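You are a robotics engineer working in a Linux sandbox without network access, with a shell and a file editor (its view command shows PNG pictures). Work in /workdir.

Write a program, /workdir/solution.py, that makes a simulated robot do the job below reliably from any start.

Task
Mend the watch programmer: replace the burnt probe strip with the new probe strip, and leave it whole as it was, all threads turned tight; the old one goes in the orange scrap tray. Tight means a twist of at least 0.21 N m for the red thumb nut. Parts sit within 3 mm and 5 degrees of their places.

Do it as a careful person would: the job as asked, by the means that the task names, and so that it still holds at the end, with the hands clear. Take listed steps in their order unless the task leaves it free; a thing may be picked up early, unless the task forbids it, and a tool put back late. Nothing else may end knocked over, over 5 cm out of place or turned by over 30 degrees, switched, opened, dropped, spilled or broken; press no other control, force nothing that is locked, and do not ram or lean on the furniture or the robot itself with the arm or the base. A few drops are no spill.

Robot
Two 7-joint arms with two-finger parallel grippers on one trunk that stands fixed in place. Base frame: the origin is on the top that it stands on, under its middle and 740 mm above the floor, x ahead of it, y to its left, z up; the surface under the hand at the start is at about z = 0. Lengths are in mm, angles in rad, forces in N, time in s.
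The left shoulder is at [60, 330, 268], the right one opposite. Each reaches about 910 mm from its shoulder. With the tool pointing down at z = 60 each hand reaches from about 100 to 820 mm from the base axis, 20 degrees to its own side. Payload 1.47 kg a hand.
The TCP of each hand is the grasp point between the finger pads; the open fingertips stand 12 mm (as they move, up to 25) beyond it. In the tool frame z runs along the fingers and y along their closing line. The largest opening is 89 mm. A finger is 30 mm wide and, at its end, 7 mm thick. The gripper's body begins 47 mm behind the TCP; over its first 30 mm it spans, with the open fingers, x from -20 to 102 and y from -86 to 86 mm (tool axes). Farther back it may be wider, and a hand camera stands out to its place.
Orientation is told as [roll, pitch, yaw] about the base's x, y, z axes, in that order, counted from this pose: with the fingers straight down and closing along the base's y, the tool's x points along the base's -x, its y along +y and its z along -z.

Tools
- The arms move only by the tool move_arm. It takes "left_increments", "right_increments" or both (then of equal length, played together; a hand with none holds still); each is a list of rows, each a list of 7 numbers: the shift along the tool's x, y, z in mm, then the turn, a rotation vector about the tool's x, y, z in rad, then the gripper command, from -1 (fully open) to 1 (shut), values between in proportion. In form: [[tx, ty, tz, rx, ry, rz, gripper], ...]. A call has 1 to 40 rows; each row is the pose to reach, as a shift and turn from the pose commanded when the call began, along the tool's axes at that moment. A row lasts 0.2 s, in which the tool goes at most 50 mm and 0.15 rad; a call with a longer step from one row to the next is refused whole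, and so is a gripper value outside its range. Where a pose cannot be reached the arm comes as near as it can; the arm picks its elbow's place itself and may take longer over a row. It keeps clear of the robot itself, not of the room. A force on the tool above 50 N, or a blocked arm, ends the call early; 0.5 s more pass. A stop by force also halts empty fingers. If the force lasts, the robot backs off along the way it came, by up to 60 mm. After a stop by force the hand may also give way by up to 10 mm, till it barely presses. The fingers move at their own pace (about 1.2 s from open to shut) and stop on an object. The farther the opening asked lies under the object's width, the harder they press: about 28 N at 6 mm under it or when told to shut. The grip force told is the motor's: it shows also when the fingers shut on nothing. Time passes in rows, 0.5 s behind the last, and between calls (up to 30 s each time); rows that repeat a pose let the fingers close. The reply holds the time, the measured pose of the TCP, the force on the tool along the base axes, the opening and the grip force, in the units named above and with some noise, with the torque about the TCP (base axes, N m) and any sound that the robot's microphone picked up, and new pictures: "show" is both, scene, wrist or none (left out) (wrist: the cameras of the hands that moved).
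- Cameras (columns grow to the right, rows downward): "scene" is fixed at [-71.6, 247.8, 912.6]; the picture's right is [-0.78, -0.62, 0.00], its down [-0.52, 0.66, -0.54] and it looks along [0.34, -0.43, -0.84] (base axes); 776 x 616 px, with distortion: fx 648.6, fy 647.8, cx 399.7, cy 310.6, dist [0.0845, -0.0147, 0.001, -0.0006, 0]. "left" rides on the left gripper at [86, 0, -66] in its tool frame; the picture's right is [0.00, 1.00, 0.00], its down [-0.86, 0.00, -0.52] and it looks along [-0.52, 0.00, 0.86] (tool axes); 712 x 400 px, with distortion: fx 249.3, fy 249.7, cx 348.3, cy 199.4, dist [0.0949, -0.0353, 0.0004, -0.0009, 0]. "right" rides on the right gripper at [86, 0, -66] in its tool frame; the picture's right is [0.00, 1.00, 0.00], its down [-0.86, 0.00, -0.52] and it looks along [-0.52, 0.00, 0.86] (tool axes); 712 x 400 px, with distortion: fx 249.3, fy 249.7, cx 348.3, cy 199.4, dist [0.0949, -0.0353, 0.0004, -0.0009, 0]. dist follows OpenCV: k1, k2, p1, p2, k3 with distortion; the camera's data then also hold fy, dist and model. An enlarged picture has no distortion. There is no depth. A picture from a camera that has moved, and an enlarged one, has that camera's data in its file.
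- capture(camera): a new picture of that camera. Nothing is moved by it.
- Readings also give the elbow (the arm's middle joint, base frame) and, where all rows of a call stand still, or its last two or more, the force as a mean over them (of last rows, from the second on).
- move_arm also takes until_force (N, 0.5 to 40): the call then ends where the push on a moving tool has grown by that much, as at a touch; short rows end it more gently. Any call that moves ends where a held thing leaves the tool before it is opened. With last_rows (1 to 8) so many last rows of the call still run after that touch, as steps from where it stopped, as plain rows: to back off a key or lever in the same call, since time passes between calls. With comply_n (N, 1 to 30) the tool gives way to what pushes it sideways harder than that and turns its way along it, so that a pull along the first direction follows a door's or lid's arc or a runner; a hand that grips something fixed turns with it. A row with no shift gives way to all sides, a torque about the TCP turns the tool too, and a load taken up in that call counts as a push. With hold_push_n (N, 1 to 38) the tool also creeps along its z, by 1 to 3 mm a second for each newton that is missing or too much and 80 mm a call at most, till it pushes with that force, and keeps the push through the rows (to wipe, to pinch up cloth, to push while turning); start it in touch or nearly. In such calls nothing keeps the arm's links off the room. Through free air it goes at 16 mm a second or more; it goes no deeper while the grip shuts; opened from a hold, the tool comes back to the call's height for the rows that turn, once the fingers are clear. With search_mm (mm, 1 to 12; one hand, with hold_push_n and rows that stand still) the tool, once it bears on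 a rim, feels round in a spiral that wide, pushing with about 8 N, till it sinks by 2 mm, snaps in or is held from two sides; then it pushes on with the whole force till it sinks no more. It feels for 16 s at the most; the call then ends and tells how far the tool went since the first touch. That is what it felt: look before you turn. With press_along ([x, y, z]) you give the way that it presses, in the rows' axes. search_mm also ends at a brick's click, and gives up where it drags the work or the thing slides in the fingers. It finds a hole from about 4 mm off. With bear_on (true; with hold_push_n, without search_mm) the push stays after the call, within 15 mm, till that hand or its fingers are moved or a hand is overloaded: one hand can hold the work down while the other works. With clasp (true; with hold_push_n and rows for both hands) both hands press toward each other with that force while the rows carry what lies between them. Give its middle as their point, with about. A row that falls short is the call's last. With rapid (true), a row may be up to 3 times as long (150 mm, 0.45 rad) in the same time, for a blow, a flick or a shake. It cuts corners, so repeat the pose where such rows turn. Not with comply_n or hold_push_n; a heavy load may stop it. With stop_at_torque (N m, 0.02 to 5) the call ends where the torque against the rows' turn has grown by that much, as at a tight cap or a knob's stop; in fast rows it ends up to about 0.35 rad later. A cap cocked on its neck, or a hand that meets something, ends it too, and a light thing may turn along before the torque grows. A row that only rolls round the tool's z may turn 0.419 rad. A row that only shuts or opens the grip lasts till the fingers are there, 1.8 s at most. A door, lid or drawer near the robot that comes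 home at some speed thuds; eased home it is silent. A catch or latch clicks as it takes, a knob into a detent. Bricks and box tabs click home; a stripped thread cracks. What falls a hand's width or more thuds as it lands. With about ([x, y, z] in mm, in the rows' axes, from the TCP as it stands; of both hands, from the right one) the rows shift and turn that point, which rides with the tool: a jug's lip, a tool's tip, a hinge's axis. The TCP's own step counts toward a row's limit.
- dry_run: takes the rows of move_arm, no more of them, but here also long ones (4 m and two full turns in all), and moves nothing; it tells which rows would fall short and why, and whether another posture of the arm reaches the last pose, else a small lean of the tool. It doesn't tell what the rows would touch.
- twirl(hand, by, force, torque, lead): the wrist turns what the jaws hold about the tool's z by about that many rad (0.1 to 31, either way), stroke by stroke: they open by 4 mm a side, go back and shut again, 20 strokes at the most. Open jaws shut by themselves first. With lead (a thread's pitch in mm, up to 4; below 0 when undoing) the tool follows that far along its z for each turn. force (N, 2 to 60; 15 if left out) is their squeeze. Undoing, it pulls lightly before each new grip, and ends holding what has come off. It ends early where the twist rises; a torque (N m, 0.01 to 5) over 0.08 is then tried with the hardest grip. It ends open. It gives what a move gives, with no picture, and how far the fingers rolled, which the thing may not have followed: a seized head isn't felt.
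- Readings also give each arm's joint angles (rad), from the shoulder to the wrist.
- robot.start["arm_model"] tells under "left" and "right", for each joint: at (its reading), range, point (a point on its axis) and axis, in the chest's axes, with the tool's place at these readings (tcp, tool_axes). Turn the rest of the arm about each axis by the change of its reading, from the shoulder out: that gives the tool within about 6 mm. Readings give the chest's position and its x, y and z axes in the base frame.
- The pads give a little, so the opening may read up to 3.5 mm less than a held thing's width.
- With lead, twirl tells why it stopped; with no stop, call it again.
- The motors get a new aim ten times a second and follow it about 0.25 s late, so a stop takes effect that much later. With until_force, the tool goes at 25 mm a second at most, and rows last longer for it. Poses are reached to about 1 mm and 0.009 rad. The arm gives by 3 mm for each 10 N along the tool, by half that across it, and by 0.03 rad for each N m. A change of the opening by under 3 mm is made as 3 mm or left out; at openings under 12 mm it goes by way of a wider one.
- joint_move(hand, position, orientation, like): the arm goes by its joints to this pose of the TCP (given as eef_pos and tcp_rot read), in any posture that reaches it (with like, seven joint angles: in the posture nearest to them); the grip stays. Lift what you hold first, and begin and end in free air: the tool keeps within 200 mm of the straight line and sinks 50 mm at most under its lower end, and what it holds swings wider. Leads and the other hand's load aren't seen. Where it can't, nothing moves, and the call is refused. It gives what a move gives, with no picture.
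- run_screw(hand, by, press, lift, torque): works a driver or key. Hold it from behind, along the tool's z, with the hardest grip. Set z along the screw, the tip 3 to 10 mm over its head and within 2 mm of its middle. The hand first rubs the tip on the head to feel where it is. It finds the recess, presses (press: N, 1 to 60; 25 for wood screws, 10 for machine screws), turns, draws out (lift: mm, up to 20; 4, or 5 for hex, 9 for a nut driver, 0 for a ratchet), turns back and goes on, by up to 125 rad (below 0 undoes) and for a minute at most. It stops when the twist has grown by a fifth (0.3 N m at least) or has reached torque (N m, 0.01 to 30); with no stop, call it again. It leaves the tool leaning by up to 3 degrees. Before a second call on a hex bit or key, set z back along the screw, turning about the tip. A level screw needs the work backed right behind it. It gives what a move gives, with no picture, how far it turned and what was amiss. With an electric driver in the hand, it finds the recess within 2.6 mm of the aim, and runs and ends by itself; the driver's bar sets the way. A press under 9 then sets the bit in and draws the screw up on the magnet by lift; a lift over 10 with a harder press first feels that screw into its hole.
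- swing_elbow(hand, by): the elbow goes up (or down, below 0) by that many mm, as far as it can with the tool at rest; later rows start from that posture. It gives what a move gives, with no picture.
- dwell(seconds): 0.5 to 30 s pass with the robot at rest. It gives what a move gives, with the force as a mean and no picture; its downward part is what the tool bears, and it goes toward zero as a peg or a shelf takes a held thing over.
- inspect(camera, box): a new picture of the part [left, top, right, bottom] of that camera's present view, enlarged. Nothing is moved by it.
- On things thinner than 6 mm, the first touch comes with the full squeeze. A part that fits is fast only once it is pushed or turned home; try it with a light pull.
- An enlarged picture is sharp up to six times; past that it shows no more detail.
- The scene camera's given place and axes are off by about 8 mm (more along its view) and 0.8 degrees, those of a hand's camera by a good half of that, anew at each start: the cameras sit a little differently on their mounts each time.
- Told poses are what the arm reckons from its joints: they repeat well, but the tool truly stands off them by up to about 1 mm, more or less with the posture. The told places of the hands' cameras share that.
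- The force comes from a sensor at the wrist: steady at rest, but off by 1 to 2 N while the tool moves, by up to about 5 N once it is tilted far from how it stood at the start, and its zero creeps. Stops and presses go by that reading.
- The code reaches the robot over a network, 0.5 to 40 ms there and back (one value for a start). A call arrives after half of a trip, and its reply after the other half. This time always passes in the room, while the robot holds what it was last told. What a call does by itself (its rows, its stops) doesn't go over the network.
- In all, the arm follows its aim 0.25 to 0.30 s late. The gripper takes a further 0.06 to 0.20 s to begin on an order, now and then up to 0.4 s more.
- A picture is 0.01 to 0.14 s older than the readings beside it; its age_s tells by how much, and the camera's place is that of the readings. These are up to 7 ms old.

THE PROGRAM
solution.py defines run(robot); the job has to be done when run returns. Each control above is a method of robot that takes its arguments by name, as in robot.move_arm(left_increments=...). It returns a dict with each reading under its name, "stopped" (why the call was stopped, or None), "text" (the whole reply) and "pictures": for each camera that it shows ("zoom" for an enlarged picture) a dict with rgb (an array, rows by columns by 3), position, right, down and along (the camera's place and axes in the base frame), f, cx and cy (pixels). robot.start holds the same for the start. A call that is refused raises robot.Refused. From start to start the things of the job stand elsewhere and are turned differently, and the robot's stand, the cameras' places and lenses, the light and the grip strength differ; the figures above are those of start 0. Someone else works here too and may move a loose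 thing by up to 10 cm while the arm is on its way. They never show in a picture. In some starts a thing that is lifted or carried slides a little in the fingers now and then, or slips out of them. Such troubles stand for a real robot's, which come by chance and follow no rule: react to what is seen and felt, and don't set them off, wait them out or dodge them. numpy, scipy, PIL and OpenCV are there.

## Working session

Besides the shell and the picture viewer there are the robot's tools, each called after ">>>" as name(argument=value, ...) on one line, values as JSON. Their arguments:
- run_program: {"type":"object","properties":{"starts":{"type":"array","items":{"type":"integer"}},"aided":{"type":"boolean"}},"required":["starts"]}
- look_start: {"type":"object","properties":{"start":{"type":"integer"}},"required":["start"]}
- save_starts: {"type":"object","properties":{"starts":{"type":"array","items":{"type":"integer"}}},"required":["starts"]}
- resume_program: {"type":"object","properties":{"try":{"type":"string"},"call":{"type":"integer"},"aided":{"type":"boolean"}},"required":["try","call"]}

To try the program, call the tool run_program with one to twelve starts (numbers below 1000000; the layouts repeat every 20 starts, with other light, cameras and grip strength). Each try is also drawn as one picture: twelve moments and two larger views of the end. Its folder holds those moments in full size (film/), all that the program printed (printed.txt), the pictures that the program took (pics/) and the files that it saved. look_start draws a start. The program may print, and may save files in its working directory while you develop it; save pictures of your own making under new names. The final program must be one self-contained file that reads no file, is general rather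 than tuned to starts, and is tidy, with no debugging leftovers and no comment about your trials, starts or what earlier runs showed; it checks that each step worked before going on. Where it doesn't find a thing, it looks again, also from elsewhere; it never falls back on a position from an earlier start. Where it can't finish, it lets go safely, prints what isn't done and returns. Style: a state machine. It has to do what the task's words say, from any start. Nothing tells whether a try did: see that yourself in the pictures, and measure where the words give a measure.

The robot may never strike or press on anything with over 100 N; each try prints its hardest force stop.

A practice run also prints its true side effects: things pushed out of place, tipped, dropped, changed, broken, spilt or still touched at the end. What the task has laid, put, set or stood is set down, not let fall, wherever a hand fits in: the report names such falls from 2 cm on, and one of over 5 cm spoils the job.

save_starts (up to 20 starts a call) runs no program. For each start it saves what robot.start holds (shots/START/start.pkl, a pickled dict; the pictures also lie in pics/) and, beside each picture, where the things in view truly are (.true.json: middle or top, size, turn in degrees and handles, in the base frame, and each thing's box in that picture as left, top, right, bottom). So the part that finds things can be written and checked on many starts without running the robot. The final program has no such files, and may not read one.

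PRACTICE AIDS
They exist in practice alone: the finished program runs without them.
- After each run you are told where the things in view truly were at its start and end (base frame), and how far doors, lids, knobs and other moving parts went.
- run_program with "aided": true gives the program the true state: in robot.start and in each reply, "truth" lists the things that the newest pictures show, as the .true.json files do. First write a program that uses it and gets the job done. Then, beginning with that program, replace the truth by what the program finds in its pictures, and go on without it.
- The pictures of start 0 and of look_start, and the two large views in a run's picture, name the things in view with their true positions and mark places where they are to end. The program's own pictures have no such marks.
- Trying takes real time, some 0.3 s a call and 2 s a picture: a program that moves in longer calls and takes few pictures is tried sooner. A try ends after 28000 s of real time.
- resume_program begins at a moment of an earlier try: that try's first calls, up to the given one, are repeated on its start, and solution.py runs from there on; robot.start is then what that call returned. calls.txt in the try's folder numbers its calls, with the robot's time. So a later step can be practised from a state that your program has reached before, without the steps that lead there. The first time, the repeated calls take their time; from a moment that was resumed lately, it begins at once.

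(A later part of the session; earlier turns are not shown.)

View /workdir/m0.png

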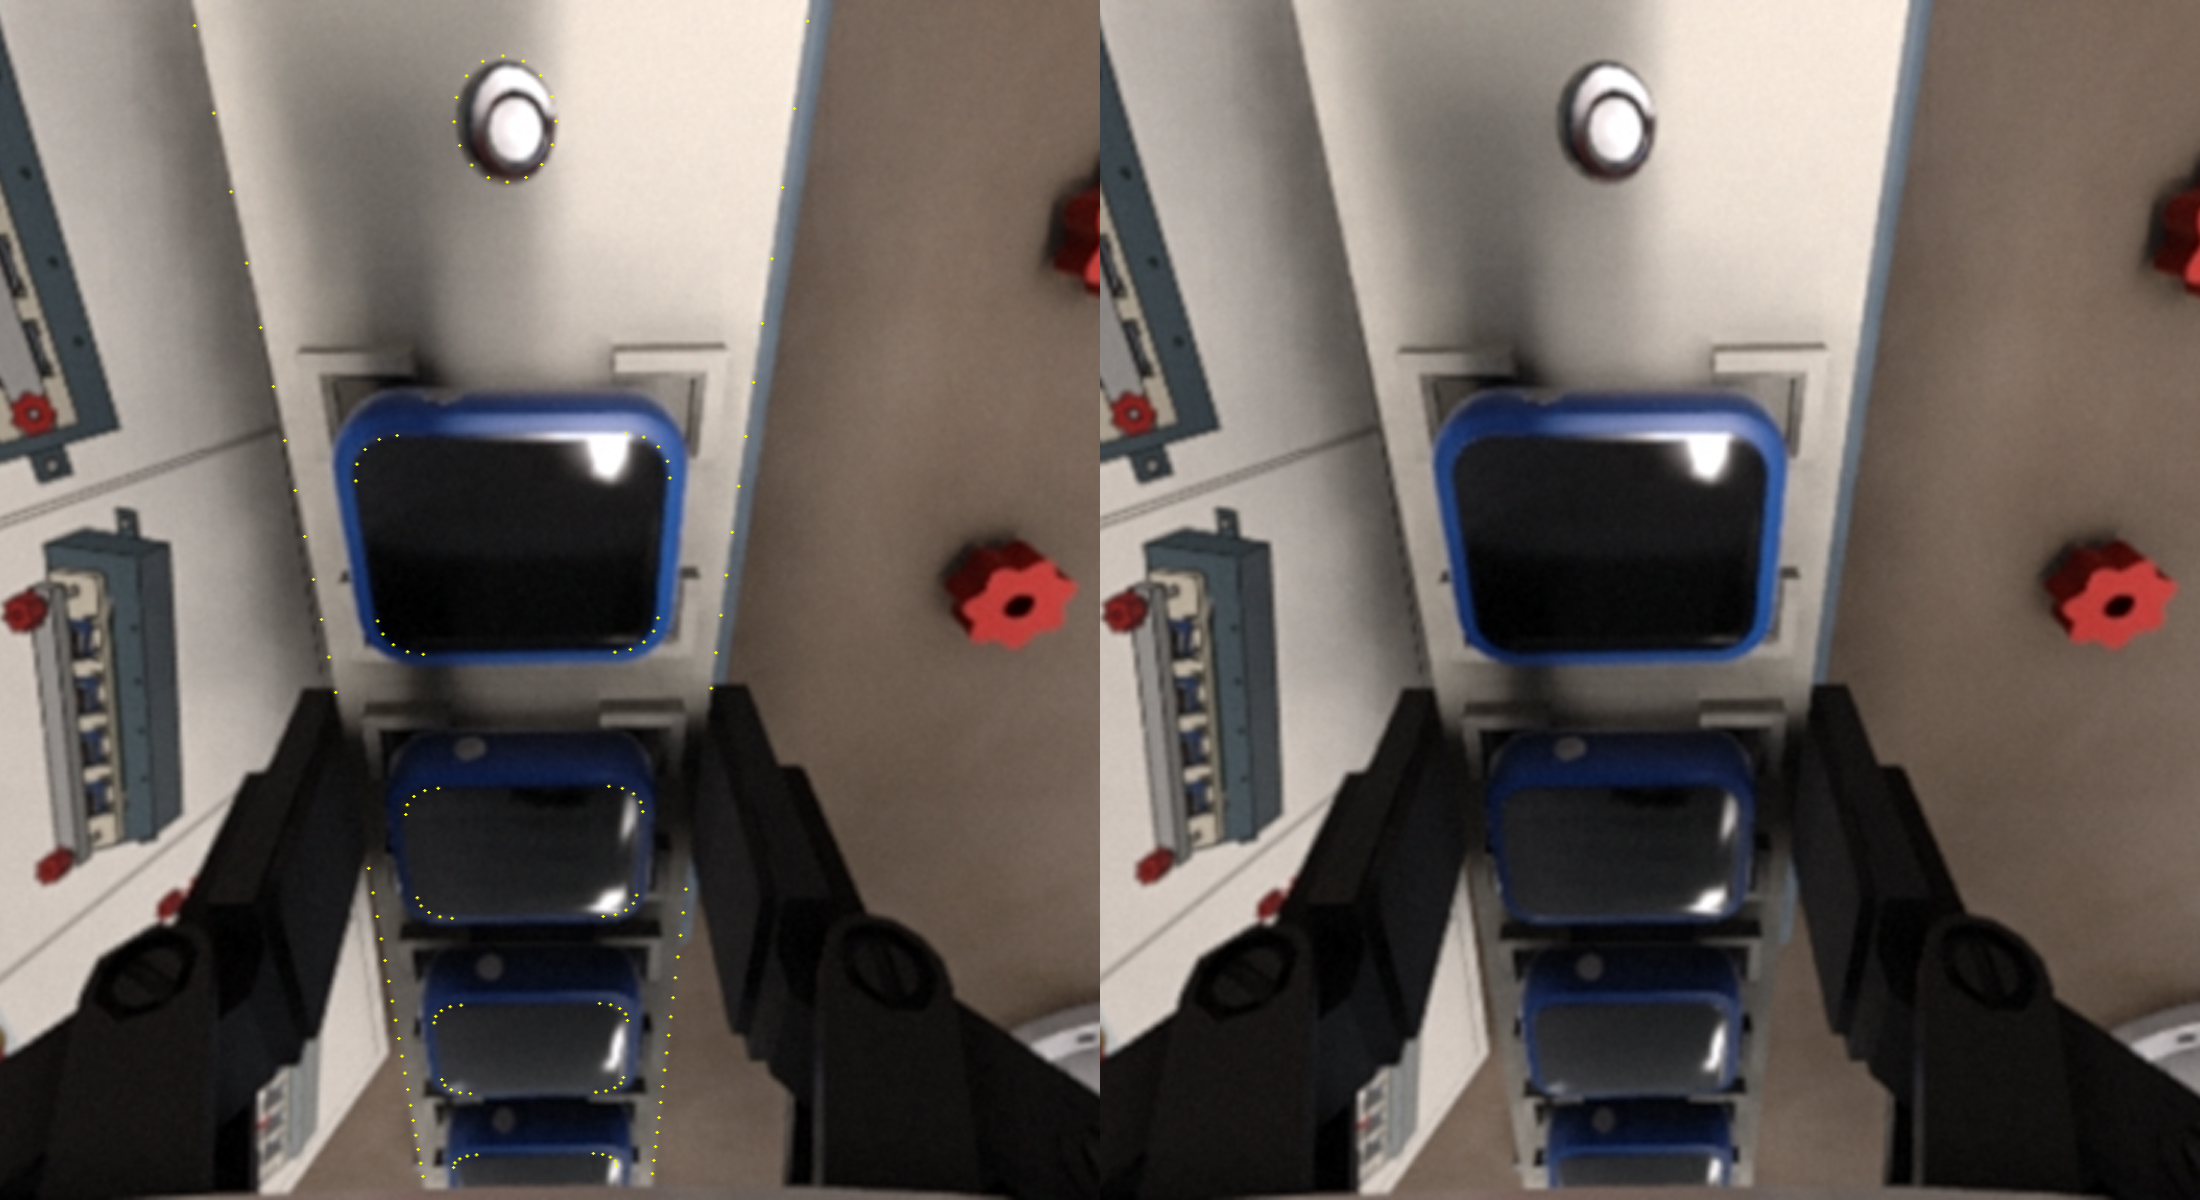

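```bash
cd /workdir && wc -l src/*.py && cat src/70_job.py
```

```text
   30 src/00_header.py
   92 src/10_frames.py
  229 src/20_edges.py
   81 src/30_shapes.py
  134 src/40_colours.py
   99 src/45_parts.py
  137 src/50_arm.py
   98 src/55_wrench.py
  148 src/60_planning.py
  651 src/70_job.py
 1699 total


# ---------------------------------------------------------------- the job

TRANSIT = 350.0          # the TCP's height for moves over the leaflet
TRAY_FLOOR = 4.0
STUD_NECK = 16.0         # a stud's threaded end; below it the stud is thicker
GOOD_FIT = 0.6
IN_HAND = (3, 1, 3, 0.002, 0.03, 0.01)    # how far a part may shift and turn between the pads
TIGHT = 0.35             # N m; the job asks for 0.21
SETBACKS_A_STEP = 7
NUT_IN_HAND = (1.5, 1.5, 1.0, 0.01, 0.01, 0.1)
PROBES = ([(0, 0), (1, 0), (-1, 0), (0, 1), (0, -1), (2, 0), (-2, 0)],
          [(0, 0), (1.2, 1.2), (-1.2, -1.2), (-1.2, 1.2), (1.2, -1.2), (0, 2), (0, -2)])


class State(enum.Enum):
    SURVEY = enum.auto()
    CALIBRATE = enum.auto()
    NEXT = enum.auto()
    PLAN = enum.auto()
    SIGHT = enum.auto()
    GRASP = enum.auto()
    UNSCREW = enum.auto()
    LIFT = enum.auto()
    CARRY = enum.auto()
    ENTER = enum.auto()
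    LOWER = enum.auto()
    SCREW = enum.auto()
    TIGHTEN = enum.auto()
    RELEASE = enum.auto()
    VERIFY = enum.auto()
    RECOVER = enum.auto()
    FIND = enum.auto()
    SEARCH = enum.auto()
    INSPECT = enum.auto()
    WITHDRAW = enum.auto()
    END = enum.auto()


class Job:
    """The state machine. Each state is the method of its name, and gives the next state."""

    def __init__(self, robot):
        self.robot = robot
        self.arms = [Arm(robot, "left"), Arm(robot, "right")]
        self.scene_camera = Camera()
        first, second = (Part(f"{side} thumb nut", NUT, shift(x, 0, 84), Place.SEAT)
                         for side, x in (("left", -STUD_X), ("right", STUD_X)))
        bar = Part("clamp bar", BAR, shift(z=66), Place.SEAT)
        plate = Part("nest plate", PLATE, shift(z=47), Place.SEAT)
        burnt = Part("burnt probe strip", STRIP, shift(z=35), Place.SEAT)
        self.new = Part("new probe strip", STRIP, shift(z=35), Place.TABLE)
        self.room = Room(self.arms, [first, second, bar, plate, burnt, self.new])
        self.steps = [Step(part, Place.TABLE) for part in (first, second, bar, plate)] + [Step(burnt, Place.TRAY)]
        self.steps += [Step(part, Place.SEAT) for part in (self.new, plate, bar, first, second)]
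        # The bar rocks on the modules, so the nuts are drawn up in turns, with the bar level.
        self.steps += [Step(second, Place.SEAT, SEATED, slack=0.8), Step(first, Place.SEAT, SEATED),
                       Step(second, Place.SEAT, TIGHT), Step(first, Place.SEAT, TIGHT)]
        self.views = []
        self.device_for = {}     # the programmer's pose as each arm reckons it
        self.parked = set()
        self.setbacks = 0
        self.arm = self.part = self.target = None
        self.held = None         # the part's pose in the tool's frame
        self.seen = None         # the same as the camera makes it out, which is a little off in height and pitch
        self.goal = None         # the pose that it is to be brought to
        self.holding = False

    def run(self):
        state = State.SURVEY
        while state is not State.END:
            state = self.advance(state)

    def advance(self, state):
        try:
            return getattr(self, state.name.lower())()
        except (Setback, self.robot.Refused) as trouble:
            print(f"Setback in {state.name}: {trouble}")
            self.setbacks += 1
            if isinstance(trouble, Slipped) and self.holding:
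                self.part.pose, self.holding = self.arm.pose @ self.held, False
            if isinstance(trouble, OutOfReach):
                self.room.spoilt.append((self.arm, self.arm.pose))
            return State.END if state is State.WITHDRAW or self.setbacks > 2 * SETBACKS_A_STEP else State.RECOVER

    # ------------------------------------------------------------ getting about

    def lookout(self, arm, z, azimuth=0.0):
        """A pose high before the arm's base, with the camera looking down on the table."""
        return downward(*arm.base, z, azimuth) @ shift(x=210) @ spin(y=0.4)

    def above(self, arm, pose):
        """The pose at the height for long moves that lies nearest to straight above this one."""
        spoke = pose[:2, 3] - arm.base
        place = arm.base + spoke * np.clip(np.linalg.norm(spoke), 200, 560) / np.linalg.norm(spoke)
        return downward(*place, TRANSIT, heading(pose))

    def park(self, arm):
        if arm not in self.parked:
            if arm.aim[2, 3] < TRANSIT - 5:
                clear = at_height(arm.aim, max(arm.aim[2, 3], 200))
                arm.follow(line(arm.aim, clear) + line(clear, self.above(arm, arm.aim)))
            arm.jump(self.lookout(arm, 620))
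            self.parked.add(arm)

    def travel(self, goal):
        """Bring the working hand to a pose in free air, with the other arm out of the way."""
        arm = self.arm
        for other in self.arms:
            if other is not arm:
                self.park(other)
        if arm in self.parked:
            self.parked.remove(arm)
            arm.jump(self.above(arm, goal))
        balls = hand_balls(arm.opening)
        if self.holding:
            balls = np.vstack([balls, load_balls(self.part.kind, self.held)])
        waypoints = self.room.route(arm, arm.aim, goal, balls, self.part if self.holding else None)
        if waypoints is None:
            raise OutOfReach(f"the {arm.side} hand has no clear way")
        legs = zip([arm.aim] + waypoints, waypoints)
        arm.follow([pose for leg in legs for pose in line(*leg, 30 if self.holding else 45, 0.145)] + [goal])

    def easiest(self, poses):
        """Of these poses in free air the one that suits the working arm best, the earlier the better; or None."""
        cost = self.room.strain(self.arm, np.array(poses), self.arm.opening, self.room.fixtures())
        cost += 0.7 * np.arange(len(poses))
        return poses[cost.argmin()] if np.isfinite(cost.min()) else None

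    def scene(self):
        return View(self.robot.capture(camera="scene")["pictures"]["scene"], self.scene_camera)

    def overview(self, swing=0.0):
        """Pictures of the whole table from both hands, swung inward by so much, and from the scene camera."""
        views = []
        for arm in sorted(self.arms, key=lambda each: each is not self.arm):
            self.park(arm)
        for arm in self.arms:
            arm.jump(self.lookout(arm, 480, -swing * np.sign(arm.base[1])))
            arm.glide(arm.aim)
            views.append(arm.look())
            arm.jump(self.lookout(arm, 620))
        views.append(self.scene())
        for view in views:
            if view.camera.table is None:
                view.camera.table = table_colour(view)
        return views

    def views_from(self, choices):
        """The working hand's views, each from the easiest of some poses, as far as it reaches them."""
        views = []
        for poses in choices:
            if (pose := self.easiest(poses)) is not None:
                self.travel(pose)
                views.append(self.arm.look())
        return views

    def views_round(self, rolls):
        """Views of the whole programmer from above, one for each roll."""
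        device, choices = self.room.device, []
        for roll, z in zip(rolls, itertools.cycle((230, 190))):
            azimuth = self.arm.bearing(device) + roll
            outward = np.sign(np.cos(azimuth - heading(device)))
            choices.append([downward(*(device @ shift(x=outward * x))[:2, 3], z, azimuth) for x in (70, 40, 10, -20)])
        return self.views_from(choices)

    def views_close(self):
        """Views straight down on the nuts, from where the hand will be when it brings the long parts."""
        ends = [self.room.device @ spin(z=side) for side in (0, np.pi)]
        poses = [downward(*(end @ shift(x=40))[:2, 3], 135, heading(end)) for end in ends]
        return self.views_from([pose] for pose in sorted(poses, key=self.arm.roll, reverse=True))

    # ------------------------------------------------------------ getting to know the table

    def survey(self):
        """Find the programmer, the leaflet, the tray and the new strip."""
        room, self.views = self.room, []
        for swing in (0.0, 0.6, 1.1):
            self.views += self.overview(swing)
            score, device = NUT_PAIR.find(self.views, room.chart)
            room.device = device if inverse(device)[1, 3] < 0 else device @ spin(z=np.pi)
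            if min(score, self.find_surroundings()) > 0.35:
                return State.CALIBRATE
        raise Setback("not all things of the job are in sight")

    def find_surroundings(self):
        room = self.room
        hand_views = [view for view in self.views if view.camera is not self.scene_camera]
        leaflet_score, room.leaflet = find_leaflet(hand_views, room.device)
        tray_score, room.tray = TRAY_BLOT.find(self.views, room.chart)
        strip_score, self.new.pose = STRIP.blot.find(self.views, room.chart, blinds=room.blinds(self.new))
        room.map_table(self.views)
        return min(leaflet_score, tray_score, strip_score)

    def calibrate(self):
        """Each hand looks at the programmer from all round, to learn how its camera sits and where the studs are."""
        room = self.room
        for self.arm in [arm for arm in self.arms if arm not in self.device_for]:
            views = self.views_round(np.array([-2.1, -0.7, 0.7, 2.1]) + 0.15 * self.setbacks)
            if len(views) < 2:
                raise Setback(f"the {self.arm.side} hand can't look at the programmer")
            self.arm.camera.error = np.zeros(6)
            pose, share = calibrate(views, room.device, self.arm.camera)
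            if share < 0.5:
                raise Setback(f"the {self.arm.side} camera doesn't make out the programmer")
            room.device = pose
            self.device_for[self.arm], _ = refine(whole_shape(), pose, views + 2 * self.views_close(),
                                                  (3, 3, 0, 0, 0, 0.02), camera=self.arm.camera)
            print("   near", self.arm.camera.error[:3], (1000 * self.arm.camera.error[3:]).round(), self.device_for[self.arm][:2, 3], heading(self.device_for[self.arm]))
        scene = self.views[-1]
        score, seen = NUT_PAIR.find([scene], Chart.around(room.device, 200))
        if score > 0.5:
            scene.camera.error[:3] += (room.device - seen)[:3, 3] @ scene.told[:3, :3]
        self.find_surroundings()
        for part in room.parts:
            if part.place is Place.SEAT:
                part.pose = room.device @ part.seat
        return State.NEXT

    # ------------------------------------------------------------ planning a step

    def next(self):
        """Take up the first step that is not done."""
        while self.steps and self.steps[0].done:
            print(f"Done: {self.steps.pop(0)}.")
            self.setbacks = 0
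        if not self.steps:
            return State.INSPECT
        self.part = self.steps[0].part
        return State.PLAN

    def seat_for(self, arm):
        return self.device_for[arm] @ self.part.seat

    def pose_for(self, arm):
        return self.seat_for(arm) if self.part.place is Place.SEAT else self.part.pose

    def on_stud(self, pose):
        return self.part.kind is NUT and apart(pose, self.room.device @ self.part.seat) < 4

    def sense(self):
        """Which way the present step turns a nut that is on its stud."""
        return DO_UP if self.steps[0].twist and self.part.place is Place.SEAT else UNDO

    def stroke_window(self, arm):
        """The middle of the best range of rolls for turning the nut on its stud, and what it costs."""
        middles, seat = np.linspace(-0.8, 0.8, 9), self.seat_for(arm)
        costs = [self.room.strain(arm, np.array([self.at_stud(arm, seat, middle + roll)
                                                 for roll in np.linspace(-STROKE / 2, STROKE / 2, 9)]),
                                  NUT.opening, self.room.fixtures()).max() for middle in middles]
        return middles[np.argmin(costs)], min(costs)

    @staticmethod
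    def at_stud(arm, nut, roll):
        return downward(*nut[:2, 3], nut[2, 3] + NUT.grip_height, arm.bearing(nut) + roll)

    def grips(self, arm):
        """The ways to hold the part: its pose in the tool's frame, and what that way costs."""
        kind, pose = self.part.kind, self.pose_for(arm)
        if self.on_stud(pose):
            roll, cost = self.stroke_window(arm)
            return [(inverse(self.at_stud(arm, pose, roll - self.sense() * STROKE / 2)) @ pose, cost)]
        sides = (np.arange(14) + 0.5) * np.pi / 7 if kind is NUT else (0, np.pi)
        ways = [(spin(z=side) @ shift(x, 0, kind.grip_height) @ spin(x=np.pi), 0.4 * rank)
                for side in sides for rank, x in enumerate(kind.grip_places)]
        obstacles = self.room.fixtures() + self.room.things(self.part, self.room.place_under(pose))
        strains = self.room.strain(arm, np.array([pose @ way for way, _ in ways]), kind.opening, obstacles)
        return [(inverse(way), cost + strain) for (way, cost), strain in zip(ways, strains)]

    def goals(self, arm, held, target):
        """Poses of the part at the target, and what each costs the arm with the part held like this."""
        room, kind = self.room, self.part.kind
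        if target is Place.TABLE:
            tools, costs = room.parking(arm, self.part, held)
            return [(levelled(tools[k] @ held, 0), costs[k]) for k in np.argsort(costs)[:40:4]]
        home = raised(room.tray, TRAY_FLOOR) if target is Place.TRAY else self.seat_for(arm)
        if kind is NUT:
            roll, cost = self.stroke_window(arm)
            return [(flat(*home[:3, 3], heading(self.at_stud(arm, home, roll + STROKE / 2) @ held)), cost)]
        poses = [home @ spin(z=2 * np.pi * k / kind.symmetry) for k in range(kind.symmetry)]
        obstacles = room.fixtures() + room.things(self.part, target)
        return list(zip(poses, room.strain(arm, np.array(poses) @ inverse(held), kind.opening, obstacles)))

    def choose(self, grips, target):
        """Settle on the best of these grips (arm, held, cost, tool pose) that has a way to the target."""
        part = self.part
        options = [(cost + more, arm, held, tool, goal) for arm, held, cost, tool in grips
                   for goal, more in self.goals(arm, held, target) if np.isfinite(more)]
        for _, arm, held, tool, goal in sorted(options, key=lambda option: option[0]):
            balls = np.vstack([hand_balls(part.kind.size[1]), load_balls(part.kind, held)])
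            if self.room.route(arm, tool, goal @ inverse(held), balls, part):
                self.arm, self.held, self.goal, self.target = arm, held, goal, target
                return True
< truncated lines 307-344 >
... len(views) > 1
        if reach:
            score, spot = kind.blot.find(views, Chart.around(guess, reach + kind.size[0] / 2),
                                         blinds=room.blinds(self.part, Place.TRAY))
            if score > 0.3:
                guesses.append(levelled(facing_like(spot, guess), TRAY_FLOOR * (room.place_under(spot) is Place.TRAY)))
        fits = []
        for each in guesses:
            if self.on_stud(each):
                spans, freedom = (1.5, 1.5, 3 * depth, 0, 0, 0), (0.7, 0.7, 3 * depth, 0, 0, 0.1)
            elif room.place_under(each) is Place.SEAT:
                spans = (3, 3, 4.5 * depth, 0, 0.035 * depth, 0.012)
                freedom = (2, 2, 3 * depth, 0.02 * depth, 0.02 * depth, 0.02)
            else:
                spans, freedom = (6, 6, 0, 0, 0, 0.06 * (kind is not NUT)), (3, 3, 0, 0, 0, 0.1)
            fits.append(fit(kind, each, views, spans, freedom))
        pose, share = max(fits, key=lambda pair: pair[1])
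        return pose if share > GOOD_FIT else None

    def note(self, pose):
        """Keep the part's pose, and the place that it is in with that pose."""
        part, room = self.part, self.room
        part.pose, part.place = pose, room.place_under(pose)
        if part.place is Place.SEAT:
            ends = np.array([(end * (part.kind.size[0] / 2 - 15), 0, 0) for end in (-1, 1)])
            off = apply(inverse(self.seat_for(self.arm)) @ pose, ends)
            if np.abs(off[:, 1:]).max() > 3 or abs(off[:, 0].mean()) > 3:
                part.place = None
        elif part.place is Place.TRAY:
            if np.any(np.abs(apply(inverse(room.tray) @ pose, part.kind.underside)[:, :2]) > (120, 50)):
                part.place = None

    def sight(self):
        """Look at the part from above the planned grip."""
        arm, part = self.arm, self.part
        guess = self.pose_for(arm)
        self.travel(self.hover(guess @ inverse(self.held)))
        pose = self.locate([arm.look()], guess, 130 * (self.room.place_under(guess) is not Place.SEAT))
        if pose is None:
            raise Setback(f"the {part.name} isn't where it was")
        if self.on_stud(pose):
            pose = frame(pose[:3, 3], guess[:3, :3])
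        self.note(pose)
        return State.PLAN if apart(pose, guess) > 12 or abs(wrap(heading(pose) - heading(guess))) > 0.2 else State.GRASP

    # ------------------------------------------------------------ taking it

    def grasp(self):
        arm, part, kind = self.arm, self.part, self.part.kind
        tool = part.pose @ inverse(self.held)
        if not arm.reaches([raised(tool, 30), tool]):
            arm.pose = tool
            raise OutOfReach(f"the {arm.side} hand can't get down to the {part.name}")
        arm.opening = kind.opening
        arm.glide(raised(tool, 45))
        arm.settle(raised(tool, 22))
        pose = self.locate([arm.look()], part.pose)
        if pose is None or apart(pose, part.pose) > 4:
            raise Setback(f"the {part.name} is no longer under the hand")
        if arm.glide(tool, step=3.5, until_force=7) and arm.pose[2, 3] > tool[2, 3] + 2:
            raise Setback(f"the fingers meet something beside the {part.name}")
        arm.grip(kind.squeeze)
        if not kind.is_between(arm.width):
            raise Setback(f"the fingers don't have the {part.name}")
        if self.on_stud(part.pose) and self.sense() == DO_UP:
            return State.TIGHTEN
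        self.learn_hold()
        if self.on_stud(part.pose):
            return State.UNSCREW
        self.holding, part.place = True, None
        return State.LIFT

    def learn_hold(self):
        """See how the part sits in the fingers while it still rests, as its height and pitch are known then."""
        arm, kind = self.arm, self.part.kind
        views, guess = [arm.look()], self.held.copy()
        guess[[0, 2], 3] = (inverse(arm.pose) @ self.part.pose)[[0, 2], 3]
        pose, _ = fit(kind, arm.pose @ guess, views, (3, 0, 0, 0, 0, 0) if kind is not NUT else (3, 3, 0, 0, 0, 0),
                      (2, 1, 0, 0, 0, 0.01) if kind is not NUT else (1.5, 1.5, 0, 0, 0, 0.1))
        seen, _ = refine(kind.shape, pose, views, IN_HAND if kind is not NUT else NUT_IN_HAND)
        if kind is NUT:
            pose[:3, :3] = seen[:3, :3] = (arm.pose @ guess)[:3, :3]
        self.held, self.seen = inverse(arm.pose) @ pose, inverse(arm.pose) @ seen

    def wrench(self, nut):
        return Wrench(self.arm, nut, self.part.seat[2, 3], self.stroke_window(self.arm)[0])

    def unscrew(self):
        self.part.place, self.part.twist = None, 0.0
        self.wrench(self.part.pose).run_off()
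        self.holding = True
        return State.LIFT

    def lift(self):
        """Draw the part straight up, clear of what it stands in."""
        arm, part = self.arm, self.part
        foot = arm.pose @ self.held
        clear = {Place.SEAT: part.seat[2, 3] + part.kind.entry + 6, Place.TRAY: 40, Place.TABLE: 12}
        rise = max(clear[self.room.place_under(foot)] - foot[2, 3], 3)
        if arm.glide(raised(arm.aim, rise), step=5, until_force=15):
            part.pose, self.holding = arm.pose @ self.held, False
            raise Setback(f"the {part.name} sticks")
        self.check_hold()
        return State.CARRY

    def check_hold(self):
        """See whether the part has slid in the fingers."""
        arm, kind = self.arm, self.part.kind
        views, guess = [arm.look()], arm.pose @ self.seen
        if arm.width < kind.size[1] - 4:
            raise Slipped(f"the {self.part.name} has left the fingers")
        if kind is NUT:
            pose, share = fit(kind, guess, views, (4.5, 4.5, 0, 0, 0, 0), NUT_IN_HAND)
            pose[:3, :3] = guess[:3, :3]
        else:
            pose, share = refine(kind.shape, guess, views, IN_HAND)
            if share < 0.95:
                slid, more = fit(kind, guess, views, (9, 0, 6, 0, 0.08, 0), IN_HAND)
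                pose, share = (slid, more) if more > share + 0.05 else (pose, share)
        if share > GOOD_FIT:
            seen = inverse(arm.pose) @ pose
            self.seen, self.held = seen, seen @ inverse(self.seen) @ self.held

    # ------------------------------------------------------------ bringing it and setting it down

    def carry(self):
        """Bring the part over its goal."""
        if self.target is Place.TRAY:
            self.aim_at_tray()
        height = self.part.kind.entry + 12 if self.target is Place.SEAT else CARRY_FLOOR
        self.travel(raised(self.goal, height) @ inverse(self.held))
        self.check_hold()
        return State.ENTER if self.target is Place.SEAT else State.LOWER

    def find_tray(self, views, blinds=()):
        """See where the tray stands now. Tells whether it was seen."""
        room = self.room
        score, spot = TRAY_BLOT.find(views, Chart.around(room.tray, 300), blinds=blinds)
        shape = tray_shape()
        if score > 0.45:
            spot = vote(shape, spot, views[:1], (12, 12, 0, 0, 0, 0.08), pitch=3)
            pose, share = refine(shape, spot, views[:1], (5, 5, 1, 0, 0, 0.05), (3, 2, 1.5, 1))
            room.tray = levelled(pose if share > 0.5 else spot, 0)
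            print("   tray", round(score, 2), round(share, 2), room.tray[:2, 3], heading(room.tray))
        return score > 0.45

    def aim_at_tray(self):
        """Look at the tray from beside it, where the strip in the hand doesn't hide it."""
        arm = self.arm
        tool = raised(self.goal @ inverse(self.held), 130)
        sides = [tool @ shift(45, y) @ spin(z=roll) for roll in (0, 0.6, -0.6) for y in (-120, 120)]
        while (pose := self.easiest(sides)) is not None:
            sides = [side for side in sides if side is not pose]
            self.travel(pose)
            view = arm.look()
            view.blinds.append((arm.pose @ self.held, *self.part.kind.box))
            if self.find_tray([view]) or self.find_tray([each.look() for each in self.parked] + [self.scene()]):
                if self.choose_anew(Place.TRAY) or self.choose_anew(Place.TABLE):
                    return
                break
        raise Setback("the hand doesn't get over the tray")

    def enter(self):
        """Feel the part onto its studs or between its brackets."""
        arm, kind = self.arm, self.part.kind
        if kind is NUT:
            return self.enter_nut()
        height, inside = kind.entry, max(kind.entry - STUD_NECK - 4.5, 2)
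        for probe in PROBES[self.setbacks % 2]:
            goal = self.goal @ shift(*probe)
            tool = goal @ inverse(self.held)
            arm.settle(raised(tool, height + 4))
            arm.sink(tool[2, 3] + inside - 3, step=1.0, force=3)
            print("   probe", probe, (arm.pose - tool)[:3, 3].round(1), arm.force, arm.torque)
            height = arm.pose[2, 3] - tool[2, 3]
            if height < inside:
                self.goal = goal
                return State.LOWER
            arm.glide(raised(arm.aim, 5), rest=1)
            self.check_hold()
            if tilt(spin(x=np.pi) @ self.held) > 0.15:
                break
        raise Setback(f"the {self.part.name} doesn't go in")

    def enter_nut(self):
        arm, tool = self.arm, self.goal @ inverse(self.held)
        arm.settle(raised(tool, NUT.entry + 3))
        if not arm.glide(raised(tool, THREAD_LENGTH - 4), step=1.0, until_force=3):
            raise Setback(f"the {self.part.name} misses its stud")
        touch = arm.pose[2, 3] - tool[2, 3]
        if touch > THREAD_LENGTH + 1.5:
            arm.feel_in(push=5, reach=5)
        height = arm.pose[2, 3] - tool[2, 3]
        print("   nut", round(touch, 1), round(height, 1), (arm.pose - tool)[:2, 3], arm.force)
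        if height > max(THREAD_LENGTH + 3, touch - 4.5):
            raise Setback(f"the {self.part.name} doesn't go onto its stud")
        return State.SCREW

    def lower(self):
        """Feel the part down till it rests."""
        arm, tool = self.arm, self.goal @ inverse(self.held)
        if self.target is not Place.SEAT:
            arm.glide(raised(tool, arm.aim[2, 3] - tool[2, 3]))
        arm.sink(tool[2, 3] + 8, step=4, force=5)
        arm.sink(tool[2, 3] - 7, step=1.0, force=3)
        print("   down", (arm.pose - tool)[:3, 3].round(1), arm.force, arm.torque)
        if arm.pose[2, 3] > tool[2, 3] + 10:
            if self.target is Place.TABLE:
                self.room.taken.append((self.goal, *self.part.kind.box, 0))
            raise Setback(f"the {self.part.name} stops short of its place")
        return State.RELEASE

    def screw(self):
        """Start the nut on its thread and run it down."""
        wrench = self.wrench(self.arm.pose @ self.held)
        wrench.catch()
        self.part.pose, self.holding = self.goal, False
        wrench.run_on()
        return State.RELEASE

    def tighten(self):
        step, nut = self.steps[0], self.part
        wrench = self.wrench(nut.pose)
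        wrench.seat()
        if step.twist > SEATED:
            twist = wrench.tighten(step.twist)
            print(f"The {nut.name} stands {twist:.2f} N m.")
            if twist < 0.75 * step.twist:
                raise Setback(f"the {nut.name} doesn't get tight")
        if step.slack:
            wrench.regrip(UNDO)
            wrench.turn(UNDO * step.slack, step=0.1)
        nut.twist = step.twist
        return State.RELEASE

    def release(self):
        arm = self.arm
        self.part.pose, self.holding = self.goal, False
        arm.grip(self.part.kind.opening)
        clear, above = raised(arm.aim, 25), self.hover(downward(*arm.aim[:3, 3], heading(arm.aim)))
        arm.follow(line(arm.aim, clear, 12) + line(clear, above) + [above])
        return State.VERIFY

    def verify(self):
        """See that the part lies where it was meant to."""
        part = self.part
        views = self.look_twice() if self.target is Place.SEAT else [self.arm.look()]
        if self.target is Place.TRAY:
            self.find_tray(views)
        pose = self.locate(views, part.pose)
        if pose is not None:
            self.note(pose)
        if pose is None or part.place is not self.target:
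            raise Setback(f"the {part.name} isn't seen {self.target.value}")
        return State.NEXT

    # ------------------------------------------------------------ after a setback

    def recover(self):
        """Try again with the part in hand, or set it down; with an empty hand, get clear and look for it."""
        arm, given_up = self.arm, self.setbacks > SETBACKS_A_STEP
        if self.part is None:
            return State.WITHDRAW if self.setbacks > 2 else State.SURVEY
        if self.holding and self.setbacks <= SETBACKS_A_STEP + 2:
            self.choose_anew(Place.TABLE)
            return State.LIFT
        if self.holding:
            self.holding = False
            arm.sink(self.part.kind.grip_height - 7, step=2, force=4)
        if arm not in self.parked:
            arm.grip(self.part.kind.opening)
            arm.glide(at_height(arm.aim, max(arm.aim[2, 3], 220)), rest=1)
        return State.WITHDRAW if given_up else State.FIND

    def find(self):
        """Look for the part round where it was last."""
        arm, part = self.arm, self.part
        if arm in self.parked:
            return State.SEARCH
        views, seat = self.look_twice(), self.seat_for(arm)
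        guesses = [levelled(part.pose, 0)]
        if apart(part.pose, seat) < 60:
            guesses = [raised(facing_like(seat, part.pose), z) for z in np.arange(0, part.kind.entry + 6, 8)] + guesses
        for guess in guesses:
            pose = self.locate(views, guess, 160 * (guess is guesses[-1]))
            if pose is not None:
                self.note(pose)
                return State.NEXT
        return State.SEARCH

    def search(self):
        """Look for the part all over the table."""
        part, room = self.part, self.room
        for swing in (0.0, 0.6, 1.1):
            score, pose = part.kind.blot.find(self.overview(swing), room.chart, blinds=room.blinds(part))
            if score > 0.4:
                part.pose, part.place = facing_like(pose, part.pose), None
                return State.PLAN
        raise Setback(f"the {part.name} is nowhere to be seen")

    # ------------------------------------------------------------ the end

    def inspect(self):
        """A last look at the whole programmer."""
        views = self.views_round((-0.7, 0.7))
        _, share = refine(whole_shape(), self.device_for[self.arm], views, (1, 1, 1, 0, 0, 0.005))
        print("   whole", share)
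        print("The programmer is whole again." if share > 0.5 else "The programmer doesn't look as it did.")
        return State.WITHDRAW

    def withdraw(self):
        for step in self.steps:
            print(f"Not done: {step}.")
        for arm in sorted(self.arms, key=lambda each: each is not self.arm):
            self.park(arm)
        return State.END


def run(robot):
    Job(robot).run()
```

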